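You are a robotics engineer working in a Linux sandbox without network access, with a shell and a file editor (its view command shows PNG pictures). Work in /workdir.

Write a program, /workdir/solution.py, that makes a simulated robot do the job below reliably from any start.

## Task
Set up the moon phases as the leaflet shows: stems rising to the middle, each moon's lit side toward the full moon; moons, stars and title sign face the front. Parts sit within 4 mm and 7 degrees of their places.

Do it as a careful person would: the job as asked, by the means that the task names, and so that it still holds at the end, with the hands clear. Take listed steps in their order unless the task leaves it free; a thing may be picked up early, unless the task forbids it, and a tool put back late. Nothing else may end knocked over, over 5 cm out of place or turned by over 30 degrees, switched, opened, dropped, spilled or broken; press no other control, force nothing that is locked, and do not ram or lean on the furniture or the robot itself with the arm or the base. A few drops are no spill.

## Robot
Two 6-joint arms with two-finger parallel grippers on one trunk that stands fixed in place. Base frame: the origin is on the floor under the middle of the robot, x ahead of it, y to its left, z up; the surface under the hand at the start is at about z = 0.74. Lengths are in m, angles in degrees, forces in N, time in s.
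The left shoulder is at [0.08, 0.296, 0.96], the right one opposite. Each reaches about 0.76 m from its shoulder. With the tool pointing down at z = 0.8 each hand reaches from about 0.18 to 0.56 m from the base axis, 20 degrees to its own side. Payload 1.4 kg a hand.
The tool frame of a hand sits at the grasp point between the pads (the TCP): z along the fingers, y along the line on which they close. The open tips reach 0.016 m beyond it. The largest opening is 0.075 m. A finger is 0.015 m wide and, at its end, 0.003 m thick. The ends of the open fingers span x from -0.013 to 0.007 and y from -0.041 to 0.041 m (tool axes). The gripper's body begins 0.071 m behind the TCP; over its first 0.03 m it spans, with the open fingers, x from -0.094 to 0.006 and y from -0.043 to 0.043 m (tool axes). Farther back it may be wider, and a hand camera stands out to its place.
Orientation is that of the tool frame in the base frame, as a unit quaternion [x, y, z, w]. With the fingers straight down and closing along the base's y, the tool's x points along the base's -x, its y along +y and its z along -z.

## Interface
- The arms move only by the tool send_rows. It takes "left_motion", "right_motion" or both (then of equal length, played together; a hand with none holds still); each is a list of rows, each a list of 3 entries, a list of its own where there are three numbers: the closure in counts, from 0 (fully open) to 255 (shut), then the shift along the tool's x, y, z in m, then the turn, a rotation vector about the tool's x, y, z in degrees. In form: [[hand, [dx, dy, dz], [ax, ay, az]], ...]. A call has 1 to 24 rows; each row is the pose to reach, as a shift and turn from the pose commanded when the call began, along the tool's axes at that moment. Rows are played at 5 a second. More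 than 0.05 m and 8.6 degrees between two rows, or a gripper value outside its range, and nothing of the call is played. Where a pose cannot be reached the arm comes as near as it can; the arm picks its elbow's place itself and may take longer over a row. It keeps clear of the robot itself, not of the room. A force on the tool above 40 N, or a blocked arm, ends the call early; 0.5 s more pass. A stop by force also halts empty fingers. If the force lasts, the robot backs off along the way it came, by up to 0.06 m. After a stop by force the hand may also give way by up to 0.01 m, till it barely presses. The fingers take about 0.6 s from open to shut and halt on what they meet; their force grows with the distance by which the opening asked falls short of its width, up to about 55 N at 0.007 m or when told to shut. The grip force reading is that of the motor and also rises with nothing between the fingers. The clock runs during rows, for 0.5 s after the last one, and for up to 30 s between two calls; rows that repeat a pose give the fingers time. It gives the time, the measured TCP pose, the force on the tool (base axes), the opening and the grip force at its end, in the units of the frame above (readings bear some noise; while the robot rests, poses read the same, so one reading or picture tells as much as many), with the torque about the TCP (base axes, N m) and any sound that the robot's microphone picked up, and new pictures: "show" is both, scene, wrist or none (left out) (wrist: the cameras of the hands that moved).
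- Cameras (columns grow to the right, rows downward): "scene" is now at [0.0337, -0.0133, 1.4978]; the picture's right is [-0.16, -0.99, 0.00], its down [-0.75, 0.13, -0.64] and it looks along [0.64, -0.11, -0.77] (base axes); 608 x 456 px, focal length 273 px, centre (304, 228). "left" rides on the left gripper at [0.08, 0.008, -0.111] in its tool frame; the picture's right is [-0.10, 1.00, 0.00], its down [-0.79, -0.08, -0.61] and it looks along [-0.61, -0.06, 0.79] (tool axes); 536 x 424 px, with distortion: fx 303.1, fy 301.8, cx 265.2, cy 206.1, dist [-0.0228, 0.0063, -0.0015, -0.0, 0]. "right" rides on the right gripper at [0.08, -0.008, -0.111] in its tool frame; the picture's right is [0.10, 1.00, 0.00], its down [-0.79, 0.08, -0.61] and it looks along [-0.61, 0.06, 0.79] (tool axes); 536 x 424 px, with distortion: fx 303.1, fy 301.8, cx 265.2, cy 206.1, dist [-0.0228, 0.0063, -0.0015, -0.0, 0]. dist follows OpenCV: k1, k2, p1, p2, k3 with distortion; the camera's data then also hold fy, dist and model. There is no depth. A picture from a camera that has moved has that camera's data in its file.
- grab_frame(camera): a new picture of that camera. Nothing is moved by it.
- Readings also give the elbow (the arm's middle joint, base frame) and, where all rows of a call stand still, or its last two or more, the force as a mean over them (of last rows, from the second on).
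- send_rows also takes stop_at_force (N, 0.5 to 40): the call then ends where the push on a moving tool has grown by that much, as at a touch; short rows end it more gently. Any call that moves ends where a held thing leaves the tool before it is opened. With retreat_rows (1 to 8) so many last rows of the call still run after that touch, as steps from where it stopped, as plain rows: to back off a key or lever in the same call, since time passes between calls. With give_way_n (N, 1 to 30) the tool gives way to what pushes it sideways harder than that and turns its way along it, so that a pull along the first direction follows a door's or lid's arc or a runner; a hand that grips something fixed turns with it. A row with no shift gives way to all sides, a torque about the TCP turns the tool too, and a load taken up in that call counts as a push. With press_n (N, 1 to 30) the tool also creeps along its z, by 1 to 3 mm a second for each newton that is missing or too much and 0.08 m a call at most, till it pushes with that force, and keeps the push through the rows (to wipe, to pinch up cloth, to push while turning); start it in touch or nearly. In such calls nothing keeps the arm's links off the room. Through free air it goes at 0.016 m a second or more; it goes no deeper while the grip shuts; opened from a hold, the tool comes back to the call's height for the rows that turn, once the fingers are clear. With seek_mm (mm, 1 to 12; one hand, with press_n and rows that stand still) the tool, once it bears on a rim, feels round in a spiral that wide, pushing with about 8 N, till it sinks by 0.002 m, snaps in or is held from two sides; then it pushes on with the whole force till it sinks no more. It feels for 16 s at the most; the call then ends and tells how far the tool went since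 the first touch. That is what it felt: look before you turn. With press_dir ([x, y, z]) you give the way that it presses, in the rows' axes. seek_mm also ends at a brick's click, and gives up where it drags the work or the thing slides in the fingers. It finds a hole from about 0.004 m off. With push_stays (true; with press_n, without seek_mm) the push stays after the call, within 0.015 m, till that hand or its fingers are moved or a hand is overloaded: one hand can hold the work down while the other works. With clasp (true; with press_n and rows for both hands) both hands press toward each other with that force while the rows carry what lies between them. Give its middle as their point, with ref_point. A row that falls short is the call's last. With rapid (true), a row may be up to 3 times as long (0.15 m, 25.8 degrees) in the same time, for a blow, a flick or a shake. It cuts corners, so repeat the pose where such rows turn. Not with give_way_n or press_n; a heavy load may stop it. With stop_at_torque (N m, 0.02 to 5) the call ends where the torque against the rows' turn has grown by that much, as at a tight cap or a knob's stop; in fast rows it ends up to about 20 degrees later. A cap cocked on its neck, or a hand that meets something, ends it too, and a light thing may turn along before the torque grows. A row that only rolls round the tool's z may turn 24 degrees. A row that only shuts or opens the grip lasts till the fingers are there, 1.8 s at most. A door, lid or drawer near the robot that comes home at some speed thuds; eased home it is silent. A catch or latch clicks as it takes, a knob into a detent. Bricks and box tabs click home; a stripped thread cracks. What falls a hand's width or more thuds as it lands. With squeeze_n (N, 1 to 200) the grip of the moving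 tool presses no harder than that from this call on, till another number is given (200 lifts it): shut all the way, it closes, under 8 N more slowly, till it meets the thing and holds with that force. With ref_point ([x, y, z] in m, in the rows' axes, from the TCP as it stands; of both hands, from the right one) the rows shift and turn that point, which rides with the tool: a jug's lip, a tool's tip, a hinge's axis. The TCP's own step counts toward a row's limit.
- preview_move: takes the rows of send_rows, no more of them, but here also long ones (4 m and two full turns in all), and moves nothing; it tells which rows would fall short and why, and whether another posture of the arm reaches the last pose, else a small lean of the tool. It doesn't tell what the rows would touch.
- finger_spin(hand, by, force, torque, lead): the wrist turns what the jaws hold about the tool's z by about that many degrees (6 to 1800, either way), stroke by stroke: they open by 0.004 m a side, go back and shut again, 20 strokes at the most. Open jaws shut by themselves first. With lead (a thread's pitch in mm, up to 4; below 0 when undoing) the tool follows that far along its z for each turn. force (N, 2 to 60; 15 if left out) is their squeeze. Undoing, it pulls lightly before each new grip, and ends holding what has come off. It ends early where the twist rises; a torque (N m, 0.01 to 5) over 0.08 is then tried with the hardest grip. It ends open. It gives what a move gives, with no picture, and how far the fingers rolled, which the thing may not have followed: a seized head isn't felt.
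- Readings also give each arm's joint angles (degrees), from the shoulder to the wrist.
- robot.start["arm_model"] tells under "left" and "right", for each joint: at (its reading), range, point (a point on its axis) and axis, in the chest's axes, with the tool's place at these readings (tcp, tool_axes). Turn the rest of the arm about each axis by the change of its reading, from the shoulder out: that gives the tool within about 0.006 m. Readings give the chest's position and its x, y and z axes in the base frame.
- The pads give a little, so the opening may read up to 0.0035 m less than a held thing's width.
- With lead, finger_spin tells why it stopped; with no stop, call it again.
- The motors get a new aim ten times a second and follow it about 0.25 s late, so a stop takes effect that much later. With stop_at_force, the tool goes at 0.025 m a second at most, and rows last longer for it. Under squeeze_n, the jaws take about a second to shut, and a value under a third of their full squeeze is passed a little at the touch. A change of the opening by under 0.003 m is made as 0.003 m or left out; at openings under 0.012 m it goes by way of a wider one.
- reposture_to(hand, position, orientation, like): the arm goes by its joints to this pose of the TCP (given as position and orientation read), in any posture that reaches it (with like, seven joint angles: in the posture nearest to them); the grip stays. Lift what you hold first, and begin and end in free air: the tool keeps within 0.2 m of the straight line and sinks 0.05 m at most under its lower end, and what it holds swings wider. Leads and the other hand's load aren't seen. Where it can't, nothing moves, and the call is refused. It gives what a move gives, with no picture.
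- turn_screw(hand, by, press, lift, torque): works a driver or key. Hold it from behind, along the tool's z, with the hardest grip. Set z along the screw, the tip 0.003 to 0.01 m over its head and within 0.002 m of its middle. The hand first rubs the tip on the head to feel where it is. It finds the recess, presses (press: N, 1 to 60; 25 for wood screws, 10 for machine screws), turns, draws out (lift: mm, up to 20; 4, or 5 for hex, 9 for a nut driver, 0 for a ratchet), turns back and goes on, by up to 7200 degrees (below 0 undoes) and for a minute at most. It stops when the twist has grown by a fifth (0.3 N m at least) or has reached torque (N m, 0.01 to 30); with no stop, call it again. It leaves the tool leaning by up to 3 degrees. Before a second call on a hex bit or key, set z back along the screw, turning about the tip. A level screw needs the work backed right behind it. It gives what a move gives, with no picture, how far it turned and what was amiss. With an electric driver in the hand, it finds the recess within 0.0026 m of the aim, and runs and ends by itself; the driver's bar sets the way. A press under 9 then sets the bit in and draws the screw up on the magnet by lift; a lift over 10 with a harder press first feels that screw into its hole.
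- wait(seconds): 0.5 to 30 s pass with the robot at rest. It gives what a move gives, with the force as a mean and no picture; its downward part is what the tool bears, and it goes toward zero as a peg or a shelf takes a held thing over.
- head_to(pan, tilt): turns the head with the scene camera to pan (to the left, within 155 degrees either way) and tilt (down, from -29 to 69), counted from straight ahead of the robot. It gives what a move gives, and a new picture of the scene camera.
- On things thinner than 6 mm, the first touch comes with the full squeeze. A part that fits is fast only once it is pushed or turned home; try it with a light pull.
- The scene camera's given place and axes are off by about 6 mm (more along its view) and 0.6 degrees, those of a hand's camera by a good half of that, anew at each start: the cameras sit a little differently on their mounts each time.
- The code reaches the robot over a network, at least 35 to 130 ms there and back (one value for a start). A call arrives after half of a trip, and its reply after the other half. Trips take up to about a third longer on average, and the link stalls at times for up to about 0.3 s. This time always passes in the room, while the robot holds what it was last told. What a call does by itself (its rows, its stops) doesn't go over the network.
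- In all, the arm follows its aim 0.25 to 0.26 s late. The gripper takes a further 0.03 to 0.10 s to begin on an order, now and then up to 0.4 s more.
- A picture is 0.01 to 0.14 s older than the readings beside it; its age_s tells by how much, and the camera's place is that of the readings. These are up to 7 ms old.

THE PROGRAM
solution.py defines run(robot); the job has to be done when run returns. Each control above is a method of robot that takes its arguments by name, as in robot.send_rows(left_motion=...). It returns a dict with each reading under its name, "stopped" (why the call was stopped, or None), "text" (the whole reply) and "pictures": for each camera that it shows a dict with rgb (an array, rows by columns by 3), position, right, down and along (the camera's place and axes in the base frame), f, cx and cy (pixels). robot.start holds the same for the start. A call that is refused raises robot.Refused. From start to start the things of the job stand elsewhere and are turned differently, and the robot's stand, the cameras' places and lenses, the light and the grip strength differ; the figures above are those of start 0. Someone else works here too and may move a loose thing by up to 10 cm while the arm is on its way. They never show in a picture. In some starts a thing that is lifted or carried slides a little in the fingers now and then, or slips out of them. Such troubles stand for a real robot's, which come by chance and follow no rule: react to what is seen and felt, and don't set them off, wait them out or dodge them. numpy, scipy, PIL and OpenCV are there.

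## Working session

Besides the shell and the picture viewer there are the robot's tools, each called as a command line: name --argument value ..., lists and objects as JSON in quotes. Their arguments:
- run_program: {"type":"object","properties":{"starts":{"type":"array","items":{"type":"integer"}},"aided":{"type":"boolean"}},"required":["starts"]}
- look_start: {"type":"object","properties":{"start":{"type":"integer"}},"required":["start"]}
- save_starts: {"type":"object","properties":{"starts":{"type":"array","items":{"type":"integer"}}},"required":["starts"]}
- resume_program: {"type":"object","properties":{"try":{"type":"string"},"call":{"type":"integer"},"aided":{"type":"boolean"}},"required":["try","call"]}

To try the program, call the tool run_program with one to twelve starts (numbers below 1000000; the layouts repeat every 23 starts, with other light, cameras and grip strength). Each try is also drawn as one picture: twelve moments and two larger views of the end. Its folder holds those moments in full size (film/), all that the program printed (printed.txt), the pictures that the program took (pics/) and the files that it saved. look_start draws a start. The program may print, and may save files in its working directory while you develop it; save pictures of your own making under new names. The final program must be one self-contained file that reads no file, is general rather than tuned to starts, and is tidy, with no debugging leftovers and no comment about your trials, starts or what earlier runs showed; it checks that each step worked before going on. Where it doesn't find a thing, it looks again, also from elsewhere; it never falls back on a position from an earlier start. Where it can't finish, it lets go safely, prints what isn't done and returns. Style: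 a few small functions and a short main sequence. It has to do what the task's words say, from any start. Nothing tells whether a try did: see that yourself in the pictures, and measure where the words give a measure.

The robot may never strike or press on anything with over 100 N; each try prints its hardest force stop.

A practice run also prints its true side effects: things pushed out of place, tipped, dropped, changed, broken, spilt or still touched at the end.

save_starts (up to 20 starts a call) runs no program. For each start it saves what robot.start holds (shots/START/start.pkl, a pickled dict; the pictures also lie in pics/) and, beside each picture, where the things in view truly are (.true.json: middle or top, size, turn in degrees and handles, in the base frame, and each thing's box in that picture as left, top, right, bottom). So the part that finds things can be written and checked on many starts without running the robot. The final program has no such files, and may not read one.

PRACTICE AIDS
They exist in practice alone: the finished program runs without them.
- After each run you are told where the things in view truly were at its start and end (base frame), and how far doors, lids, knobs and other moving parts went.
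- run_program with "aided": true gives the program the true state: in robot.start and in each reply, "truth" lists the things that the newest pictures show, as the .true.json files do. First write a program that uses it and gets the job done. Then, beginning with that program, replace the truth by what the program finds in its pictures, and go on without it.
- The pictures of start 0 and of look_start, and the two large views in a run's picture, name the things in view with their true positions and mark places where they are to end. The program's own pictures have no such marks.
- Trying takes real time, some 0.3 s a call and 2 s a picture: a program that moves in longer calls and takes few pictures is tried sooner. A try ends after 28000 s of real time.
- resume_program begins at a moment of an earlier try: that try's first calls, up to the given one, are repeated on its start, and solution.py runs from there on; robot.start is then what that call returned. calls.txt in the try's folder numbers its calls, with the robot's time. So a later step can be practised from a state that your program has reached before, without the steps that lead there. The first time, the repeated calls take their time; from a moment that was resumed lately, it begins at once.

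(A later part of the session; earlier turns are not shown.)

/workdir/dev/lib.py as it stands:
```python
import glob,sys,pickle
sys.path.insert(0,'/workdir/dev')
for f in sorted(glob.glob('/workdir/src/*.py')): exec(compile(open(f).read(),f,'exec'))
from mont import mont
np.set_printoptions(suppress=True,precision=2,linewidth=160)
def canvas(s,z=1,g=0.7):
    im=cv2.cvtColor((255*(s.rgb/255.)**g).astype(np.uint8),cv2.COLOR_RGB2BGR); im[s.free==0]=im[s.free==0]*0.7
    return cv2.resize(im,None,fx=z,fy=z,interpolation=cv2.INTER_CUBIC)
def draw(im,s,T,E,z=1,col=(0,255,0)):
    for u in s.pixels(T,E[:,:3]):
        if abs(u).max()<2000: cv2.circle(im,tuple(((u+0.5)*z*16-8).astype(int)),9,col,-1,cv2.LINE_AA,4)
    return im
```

View /workdir/v/a.png

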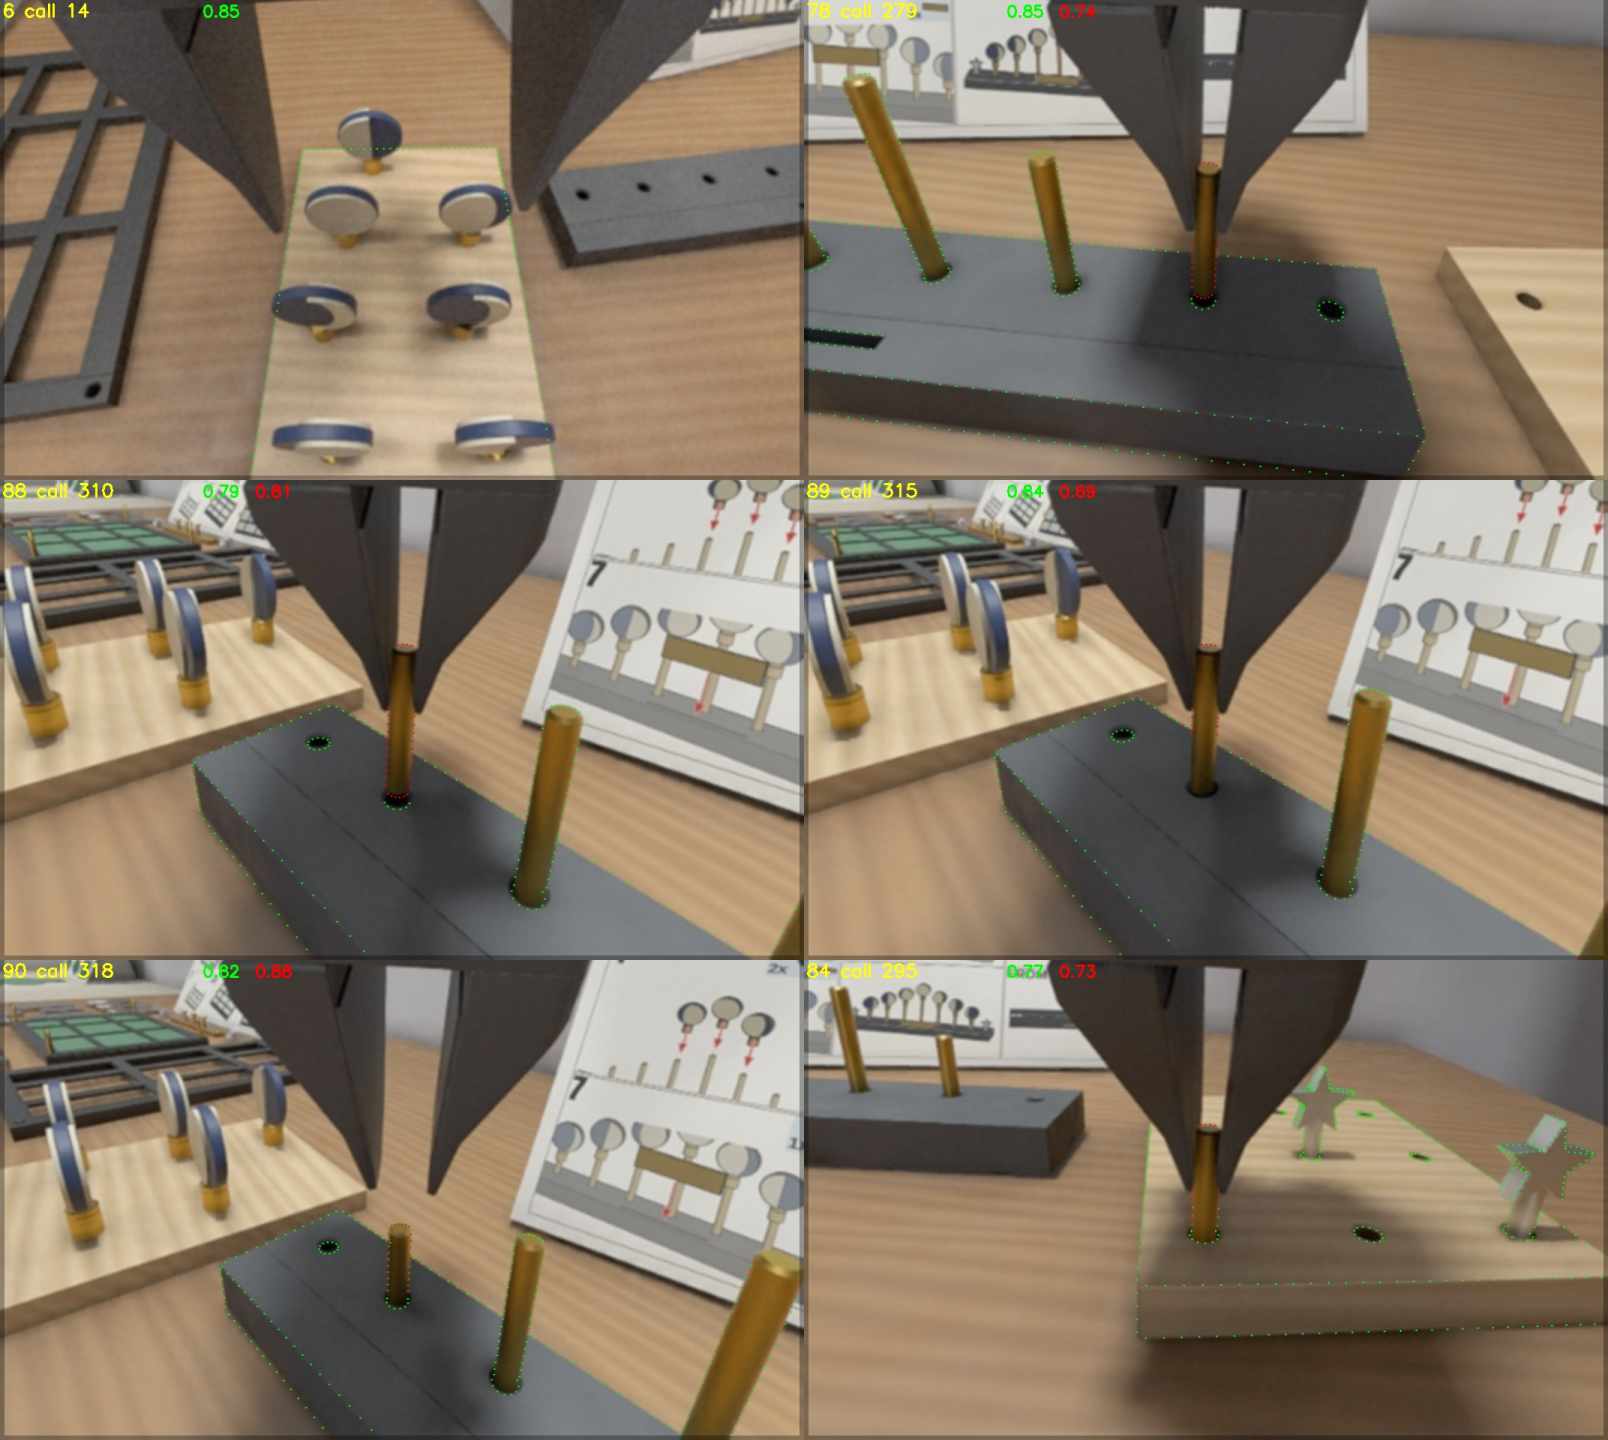

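```bash
cd /workdir; ls -la . src dev; wc -l src/*.py; cat solution.py
```

```text
.:
total 40
drwxr-xr-x  9 agent agent 4096 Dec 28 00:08 .
drwxr-xr-x 22 root  root  4096 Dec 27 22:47 ..
drwxr-xr-x  3 agent agent 4096 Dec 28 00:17 dev
drwxr-xr-x  2 agent agent 4096 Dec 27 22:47 pics
drwxr-xr-x 13 agent agent 4096 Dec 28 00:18 runs
drwxr-xr-x 32 agent agent 4096 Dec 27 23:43 shots
-rw-r--r--  1 agent agent  545 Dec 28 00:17 solution.py
drwxr-xr-x  2 agent agent 4096 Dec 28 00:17 src
drwxr-xr-x  3 agent agent 4096 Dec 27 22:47 start0
drwxr-xr-x  2 agent agent 4096 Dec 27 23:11 v

dev:
total 1136740
drwxr-xr-x 3 agent agent      4096 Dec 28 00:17 .
drwxr-xr-x 9 agent agent      4096 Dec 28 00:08 ..
-rw-r--r-- 1 agent agent 581944304 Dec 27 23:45 I.pkl
-rw-r--r-- 1 agent agent 581944908 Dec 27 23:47 I2.pkl
drwxr-xr-x 2 agent agent      4096 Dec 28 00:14 __pycache__
-rw-r--r-- 1 agent agent      1786 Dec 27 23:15 base.py
-rw-r--r-- 1 agent agent       551 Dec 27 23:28 data.py
-rw-r--r-- 1 agent agent       361 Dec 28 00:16 dv.py
-rw-r--r-- 1 agent agent       259 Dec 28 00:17 ed.py
-rw-r--r-- 1 agent agent      1438 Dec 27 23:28 fing.py
-rw-r--r-- 1 agent agent      2569 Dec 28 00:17 hooks.py
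-rw-r--r-- 1 agent agent      1174 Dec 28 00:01 k2.py
-rw-r--r-- 1 agent agent      1524 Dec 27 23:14 kin.py
-rw-r--r-- 1 agent agent       625 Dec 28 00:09 lib.py
-rw-r--r-- 1 agent agent       600 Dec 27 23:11 mont.py
-rw-r--r-- 1 agent agent      1028 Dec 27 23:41 t1.py
-rw-r--r-- 1 agent agent       505 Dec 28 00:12 t10.py
-rw-r--r-- 1 agent agent      1717 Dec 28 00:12 t11.py
-rw-r--r-- 1 agent agent      2228 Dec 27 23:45 t2.py
-rw-r--r-- 1 agent agent      1354 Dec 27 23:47 t3.py
-rw-r--r-- 1 agent agent      1436 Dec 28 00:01 t4.py
-rw-r--r-- 1 agent agent       628 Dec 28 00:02 t5.py
-rw-r--r-- 1 agent agent       634 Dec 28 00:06 t6.py
-rw-r--r-- 1 agent agent       707 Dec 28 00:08 t7.py
-rw-r--r-- 1 agent agent       993 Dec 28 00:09 t8.py
-rw-r--r-- 1 agent agent       535 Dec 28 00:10 t9.py
-rw-r--r-- 1 agent agent       755 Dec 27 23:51 top.py
-rw-r--r-- 1 agent agent       241 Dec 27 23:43 truth.py
-rw-r--r-- 1 agent agent      7087 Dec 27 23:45 vis.py
-rw-r--r-- 1 agent agent       371 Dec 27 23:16 vw.py

src:
total 76
drwxr-xr-x 2 agent agent 4096 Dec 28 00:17 .
drwxr-xr-x 9 agent agent 4096 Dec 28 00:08 ..
-rw-r--r-- 1 agent agent 6322 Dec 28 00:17 a_geom.py
-rw-r--r-- 1 agent agent 9225 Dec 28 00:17 b_vision.py
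-rw-r--r-- 1 agent agent 8748 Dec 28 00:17 c_things.py
-rw-r--r-- 1 agent agent 4866 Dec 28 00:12 d_survey.py
-rw-r--r-- 1 agent agent 3822 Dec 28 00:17 d_tmoons.py
-rw-r--r-- 1 agent agent 8854 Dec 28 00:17 e_arm.py
-rw-r--r-- 1 agent agent 3269 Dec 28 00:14 f_plan.py
-rw-r--r-- 1 agent agent 6956 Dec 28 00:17 g_steps.py
  170 src/a_geom.py
  187 src/b_vision.py
  176 src/c_things.py
   94 src/d_survey.py
   68 src/d_tmoons.py
  172 src/e_arm.py
   76 src/f_plan.py
  156 src/g_steps.py
 1099 total
exec(open('/workdir/dev/lib.py').read()); exec(open('/workdir/dev/hooks.py').read())
def run(robot):
    job=G['job']=Job(Spy(robot)); kit=job.kit
    try:
        kit.sign.local=None; parts=kit.parts; kit.parts=[]
        for a in job.arms: a.park()
        kit.parts=parts; kit.sign.local=shift(z=0.006)
        job.survey(); job.calibrate(); job.find_moons()
        job.arms[0].park()
        for p in kit.stems: transfer(job.arms[1:],p)
        job.arms[1].park(); dump('stems'); print('calls',G['calls'])
    finally: flush(); dump('end')
```

```bash
cd /workdir; cat src/a_geom.py src/b_vision.py
```

```text
"""Sets up the moon-phase display: stems, moons, stars and title sign, in the order of the leaflet.

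The head camera gives a map of the table. The hand cameras give exact poses by fitting edge models of the
things to their pictures. Every grip and every insertion is looked at, corrected and checked.
Poses are 4x4 matrices; a part's origin is its foot, z runs up, x along its width and -y to its front.
"""
import itertools

import cv2
import numpy as np
from numpy.linalg import inv, norm
from scipy.optimize import linear_sum_assignment
from scipy.sparse import coo_matrix
from scipy.sparse.csgraph import dijkstra
from scipy.spatial import ConvexHull
from scipy.spatial.transform import Rotation

TABLE = 0.74
OPEN = 0.075


class Setback(Exception):
    """A step did not work out; the caller may look again and retry."""


# ---------------------------------------------------------------- poses

def shift(x=0.0, y=0.0, z=0.0):
    T = np.eye(4)
    T[:3, 3] = x, y, z
    return T


def turn(axis, degrees):
    i, j = {"x": (1, 2), "y": (2, 0), "z": (0, 1)}[axis]
    c, s = np.cos(np.radians(degrees)), np.sin(np.radians(degrees))
    T = np.eye(4)
    T[i, i], T[i, j], T[j, i], T[j, j] = c, -s, s, c
    return T


def pose(rotation, position):
    T = shift(*position)
    T[:3, :3] = rotation.as_matrix()
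    return T


def upright(x, y, z, yaw):
    return shift(x, y, z) @ turn("z", yaw)


def hand(yaw, tilt):
    """Fingers down, then tilted forward, away from the camera, toward the heading yaw."""
    return turn("z", yaw) @ turn("y", 180 - tilt)


def put(T, points):
    return np.asarray(points) @ T[:3, :3].T + T[:3, 3]


def nudge(step):
    return pose(Rotation.from_rotvec(step[3:]), step[:3])


def between(A, B):
    """Shift and rotation vector that lead from A to B, in the axes of A."""
    D = inv(A) @ B
    return np.r_[D[:3, 3], Rotation.from_matrix(D[:3, :3]).as_rotvec()]


def yaw_of(T):
    return np.degrees(np.arctan2(T[1, 0], T[0, 0]))


def lean_of(T):
    return np.degrees(np.arccos(np.clip(T[2, 2], -1, 1)))


def wrap(degrees, period=360):
    return (degrees + period / 2) % period - period / 2


def lattice(*axes):
    return np.stack(np.meshgrid(*axes, indexing="ij"), -1).reshape(-1, len(axes))


def span(low, high, step):
    return np.linspace(low, high, int(np.ceil(abs(high - low) / step - 1e-6)) + 1)


# ---------------------------------------------------------------- arm and gripper

JOINT_LOW = np.array([-145, -88, 14, -88, -88, -118])
JOINT_HIGH = np.array([145, 118, 175, 88, 88, 118])


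def tool_pose(side, q):
    """Forward kinematics; side is 1 for the left arm and -1 for the right one."""
    return (shift(0.06, 0.3 * side, 0.96) @ turn("z", q[0]) @ shift(0.02) @ turn("y", q[1])
            @ shift(z=0.264) @ turn("y", q[2]) @ shift(-0.06, 0, 0.245) @ turn("y", q[3])
            @ shift(z=0.074) @ turn("x", q[4]) @ turn("z", q[5]) @ shift(0.044, 0, 0.1662))


def joints(side, T):
    """Inverse kinematics, elbow up, for one pose or a stack of them."""
    R = T[..., :3, :3]
    wrist = T[..., :3, 3] - R @ [0.044, 0, 0.1662] - [0.06, 0.3 * side, 0.96]
    heading = np.arctan2(wrist[..., 1], wrist[..., 0])
    c, s, z = np.cos(heading), np.sin(heading), R[..., 2]
    pitch = np.arctan2(z[..., 0] * c + z[..., 1] * s, z[..., 2]) % (2 * np.pi)
    swing = np.arcsin(np.clip(z[..., 0] * s - z[..., 1] * c, -1, 1))
    axis = np.stack([np.cos(pitch) * c, np.cos(pitch) * s, -np.sin(pitch)], -1)
    roll = np.arctan2(-(R[..., 1] * axis).sum(-1), (R[..., 0] * axis).sum(-1))
    out = np.hypot(wrist[..., 0], wrist[..., 1]) - 0.02 - 0.074 * np.sin(pitch)
    high = wrist[..., 2] - 0.074 * np.cos(pitch)
    upper, fore = 0.264, np.hypot(0.245, 0.06)
    bend = np.arccos(np.clip((out ** 2 + high ** 2 - upper ** 2 - fore ** 2) / (2 * upper * fore), -1, 1))
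    shoulder = np.arctan2(out, high) - np.arctan2(fore * np.sin(bend), upper + fore * np.cos(bend))
    elbow = bend + np.arctan2(0.06, 0.245)
    return np.degrees(np.stack([heading, shoulder, elbow, pitch - shoulder - elbow, swing, roll], -1))


def ease(side, T):
    """Degrees to the nearest joint limit; the stretched elbow counts as a wide limit."""
    q = joints(side, T)
    return np.minimum(np.minimum(q - JOINT_LOW, JOINT_HIGH - q).min(-1), (q[..., 2] - 30) / 2)


def prism(outline):
    """Corners of a finger piece, from (x, z, thickness) in mm."""
    return np.array([(x, y, z) for x, z, thick in outline for y in (0, thick)]) / 1000


FINGER = [prism([(7, 16, 3), (-4, 16, 3), (-33, -16, 8), (7, -16, 8)]),
          prism([(7, -16, 8), (-33, -16, 8), (-56, -40, 14), (7, -55, 25), (7, -71, 25), (-56, -71, 25)]),
          prism([(-56, -40, 14), (-94, -56, 14), (-94, -71, 14), (-56, -71, 25)])]
FINGER_OUTLINE = np.array([[(-6, -0.3, 13), (-36, 1.3, -19)], [(7, 2.4, 13), (7, 7.2, -14)],
                           [(7, 9.4, -19), (7, 19.9, -44)], [(7, 0.6, 13.1), (7, 2, 13.1)]]) / 1000
BODY = [lattice((-0.094, 0.006), (-0.043, 0.043), (-0.101, -0.071)),
        lattice((-0.094, 0.006), (-0.05, 0.05), (-0.26, -0.101)),
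        lattice((0.064, 0.106), (-0.024, 0.024), (-0.14, -0.1)),
        lattice((0.0, 0.08), (-0.02, 0.02), (-0.15, -0.115))]


def faces_of(corners):
    return np.unique(ConvexHull(corners).equations.round(6), axis=0)


FINGER_FACES, BODY_FACES = [faces_of(piece) for piece in FINGER], [faces_of(piece) for piece in BODY]


def finger_corners(gap):
    return [(piece + [0, gap / 2, 0]) * [1, sign, 1] for piece in FINGER for sign in (1, -1)]


def clearance(T, gap, cloud, load=None):
    """Distance from the gripper at T, and from the corners of its load, to the table and to a point cloud."""
    corners = np.vstack(finger_corners(gap) + BODY + ([] if load is None else [load]))
    room = min(put(T, corners)[:, 2].min() - TABLE, 0.05)
    P = put(inv(T), cloud)
    P = P[((P > corners.min(0) - 0.05) & (P < corners.max(0) + 0.05)).all(1)]
    if not len(P):
        return room
    folded = np.c_[P[:, 0], abs(P[:, 1]) - gap / 2, P[:, 2]]
    for points, solids in ((folded, FINGER_FACES), (P, BODY_FACES)):
        for faces in solids:
            room = min(room, (points @ faces[:, :3].T + faces[:, 3]).max(1).min())
    if load is not None:
        room = min(room, norm(P[:, None] - load[None], axis=2).min())
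    return room


# ---------------------------------------------------------------- pictures and edge models

class Shot:
    """A picture with its camera's pose; free marks the pixels that nothing known hides."""

    def __init__(self, picture):
        axes = np.c_[picture["right"], picture["down"], picture["along"]]
        self.camera = pose(Rotation.from_matrix(axes), picture["position"])
        self.focal = np.array([picture["f"], picture.get("fy", picture["f"])])
        self.centre = np.array([picture["cx"], picture["cy"]])
        self.lens = picture.get("dist", np.zeros(5))
        self.rgb = cv2.GaussianBlur(picture["rgb"].astype(np.float32), (0, 0), 0.7)
        self.free = np.pad(np.ones(np.array(self.rgb.shape[:2]) - 6, np.uint8), 3)

    def pixels(self, T, points):
        X = put(inv(self.camera) @ T, points)
        u = X[..., :2] / np.maximum(X[..., 2:], 0.01)
        x, y, r = u[..., :1], u[..., 1:], np.minimum((u * u).sum(-1, keepdims=True), 4)
        k1, k2, p1, p2 = self.lens[:4]
        skew = np.concatenate([2 * p1 * x * y + p2 * (r + 2 * x * x), p1 * (r + 2 * y * y) + 2 * p2 * x * y], -1)
        return np.clip((u * (1 + k1 * r + k2 * r * r) + skew) * self.focal + self.centre, -5000, 5000)

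    def eye(self, T):
        return (inv(T) @ self.camera)[:3, 3]

    def without(self, T, solids):
        """The same picture with the outlines of convex solids hidden."""
        other = object.__new__(Shot)
        other.__dict__.update(self.__dict__, free=self.free.copy())
        for solid in solids:
            outline = cv2.convexHull(self.pixels(T, solid).round().astype(np.int32))
            cv2.fillConvexPoly(other.free, outline, 0)
            cv2.polylines(other.free, [outline], True, 0, 6)
        return other


def sample(image, pixels):
    rows = pixels.astype(np.float32).reshape(len(pixels), -1, 2)
    return cv2.remap(image, rows, None, cv2.INTER_LINEAR).reshape(pixels.shape[:-1] + image.shape[2:])


def tones(rgb):
    """Lightness and two colour ratios that do not change with shade: green to red and blue to green."""
    log = np.log(rgb + 8)
    return np.stack([log.mean(-1), log[..., 1] - log[..., 0], log[..., 2] - log[..., 1]], -1)


def line(a, b, step=0.003):
    """Edge points, each a position and a direction."""
    a, b = np.array(a, float), np.array(b, float)
    count = max(2, round(norm(b - a) / step))
    return np.c_[a + np.outer((np.arange(count) + 0.5) / count, b - a), np.tile((b - a) / norm(b - a), (count, 1))]


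def arc(centre, radius, degrees, u=(1, 0, 0), v=(0, 1, 0)):
    c, s = np.cos(np.radians(degrees))[:, None], np.sin(np.radians(degrees))[:, None]
    return np.c_[centre + radius * (c * u + s * v), c * v - s * u]


def hole(x, y, z, radius):
    return arc(np.array([x, y, z]), radius, np.arange(0, 360, 30))


def box(eye, size, step=0.005):
    """The visible edges of a box that stands on z = 0."""
    x, y, z = size[0] / 2, size[1] / 2, size[2]
    corners, faces = [(-x, -y), (x, -y), (x, y), (-x, y)], [eye[1] < -y, eye[0] > x, eye[1] > y, eye[0] < -x]
    edges = []
    for i in range(4):
        a, b = corners[i], corners[(i + 1) % 4]
        edges.append(line([*a, z], [*b, z], step))
        if faces[i]:
            edges.append(line([*a, 0], [*b, 0], step))
        if faces[i] or faces[i - 1]:
            edges.append(line([*a, 0], [*a, z], step))
    return np.vstack(edges)


def rod(eye, radius, low, high, foot=False, top=False, step=0.003):
    """The outline of a cylinder round z."""
    near = np.r_[eye[:2], 0] / norm(eye[:2])
    across, k = np.cross([0, 0, 1], near), min(radius / norm(eye[:2]), 1)
    sides = [radius * (k * near + sign * np.sqrt(1 - k * k) * across) for sign in (1, -1)]
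    edges = [line(side + [0, 0, low], side + [0, 0, high], step) for side in sides]
    if foot:
        edges.append(arc(np.array([0, 0, low]), radius, span(-50, 50, 20), near, across))
    if top:
        edges.append(arc(np.array([0, 0, high]), radius, span(-50, 50, 20), -near, across))
    return np.vstack(edges)


def moved(T, edges):
    return np.c_[put(T, edges[:, :3]), edges[:, 3:] @ T[:3, :3].T]


def unhidden(edges, eye, solids):
    """Leaves out the points whose line of sight passes through a solid, given as its pose and its faces."""
    keep = np.ones(len(edges), bool)
    for T, faces in solids:
        normals = faces[:, :3] @ T[:3, :3].T
        start = normals @ (eye - T[:3, 3]) + faces[:, 3]
        rate = (edges[:, :3] - eye) @ normals.T + 1e-12
        cross = -start / rate
        keep &= np.where(rate < 0, cross, 0).max(1) > np.where(rate > 0, cross, 1).min(1).clip(max=0.995)
    return edges[keep] if keep.any() else edges


def edge_pixels(shot, T, edges):
    at = shot.pixels(T, edges[:, :3])
    along = shot.pixels(T, edges[:, :3] + 1e-4 * edges[:, 3:]) - at
    along /= norm(along, axis=1, keepdims=True) + 1e-12
    return at, along, np.c_[-along[:, 1], along[:, 0]]


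def find_edges(shot, T, edges, reach):
    """For each model point the picture's edge next to it: its pixel, normal and weight, and what is in view."""
    at, along, across = edge_pixels(shot, T, edges)
    offsets = span(-reach - 1.5, reach + 1.5, 0.5)
    strip = at[:, None] + offsets[:, None] * across[:, None]
    profile = sum(sample(shot.rgb, strip + k * along[:, None]) for k in (-1.2, 0, 1.2)) / 3
    slope = norm((profile[:, 4:] - profile[:, :-4]) / (profile.mean(1, keepdims=True) + 12), axis=2) / 2
    offsets, middle = offsets[3:-3], slope[:, 1:-1]
    peaks = (middle >= slope[:, :-2]) & (middle > slope[:, 2:])
    merit = peaks * np.minimum(middle, 0.25) * np.exp(-(offsets / reach) ** 2)
    rows, best = np.arange(len(edges)), merit.argmax(1)
    a, b, c = (slope[rows, best + k] for k in range(3))
    offset = offsets[best] + np.clip(0.25 * (a - c) / np.minimum(a - 2 * b + c, -1e-9), -0.5, 0.5)
    in_view = sample(shot.free, at[:, None])[:, 0] > 0
    weight = in_view * (merit.max(1) > 0) * np.clip((b - 0.025) / 0.06, 0, 1)
    return at + offset[:, None] * across, across, weight, in_view


def fit(views, model, T, spread, reaches=(8, 5, 3, 2, 2), start=None):
    """Refines the pose T of an edge model in one or more pictures.

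    spread is how far T may be off (m and degrees, along its own axes). Gives the pose and the share of
    the visible model that lies on edges.
    """
    prior, T = T, T if start is None else start
    stiffness = np.diag(1 / np.r_[spread[:3], np.radians(spread[3:])] ** 2) * 2
    for reach in reaches:
        edges = [model(shot.eye(T)) for shot in views]
        found = [find_edges(shot, T, e, reach) for shot, e in zip(views, edges)]
        weight, in_view = (np.concatenate([f[k] for f in found]) for k in (2, 3))

        def misses(M):
            return np.concatenate([((shot.pixels(M, e[:, :3]) - f[0]) * f[1]).sum(1)
                                   for shot, e, f in zip(views, edges, found)])
        for _ in range(4):
            miss = misses(T)
            J = np.stack([misses(T @ nudge(step)) - miss for step in np.eye(6) * 1e-5], 1) / 1e-5
            w = weight / (1 + (miss / (0.4 * reach)) ** 2) ** 2
            T = T @ nudge(-np.linalg.solve(J.T @ (J * w[:, None]) + stiffness,
                                           J.T @ (w * miss) + stiffness @ between(prior, T)))
    return T, (weight * (abs(miss) < 1)).sum() / max(in_view.sum(), 16)


def sweep(shot, model, T, reach, turns=(0,), zooms=(1,)):
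    """Slides the model over the picture, up to reach pixels; gives the best pose for each turn and zoom."""
    log = np.log(cv2.GaussianBlur(shot.rgb, (0, 0), 1.0) + 12)
    gx, gy = cv2.Sobel(log, -1, 1, 0) / 8, cv2.Sobel(log, -1, 0, 1) / 8
    maps = np.stack([norm(gx * np.cos(a) + gy * np.sin(a), axis=2) for a in np.arange(8) * np.pi / 8])
    maps = np.clip(maps - 0.7 * np.roll(maps, 4, 0), 0, 0.07) / 0.07 - 0.3
    maps = np.stack([cv2.dilate(m, np.ones((3, 3))) for m in maps]) * shot.free
    maps = np.pad(maps, [(0, 0)] + [(2 * reach, 2 * reach)] * 2)
    edges, size, results = model(shot.eye(T)), 2 * reach + 1, []
    for angle, zoom in itertools.product(turns, zooms):
        M = turn("z", angle) @ inv(shot.camera) @ T
        M[:3, 3] /= zoom
        at, _, across = edge_pixels(shot, shot.camera @ M, edges)
        bins = (np.arctan2(across[:, 1], across[:, 0]) * 8 / np.pi).round().astype(int) % 8
        at = at.round().astype(int) + reach
        inside = ((at >= 0) & (at < np.array(shot.free.shape[::-1]) + 2 * reach)).all(1)
        if inside.any():
            votes = sum(maps[k, v:v + size, u:u + size] for k, (u, v) in zip(bins[inside], at[inside]))
            slide = np.array(np.unravel_index(votes.argmax(), votes.shape))[::-1] - reach
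            M[:2, 3] += slide / shot.focal * np.median(put(M, edges[inside, :3])[:, 2])
            results.append((votes.max(), shot.camera @ M))
    return [M for _, M in sorted(results, key=lambda r: -r[0])]


def search(shot, model, T, spread, reach, turns=(0,), zooms=(1,)):
    """The best of the fits that start from the best results of a sweep."""
    starts = sweep(shot, model, T, reach, turns, zooms)[:4]
    return max([fit([shot], model, T, spread, start=start) for start in [T] + starts], key=lambda f: f[1])
```

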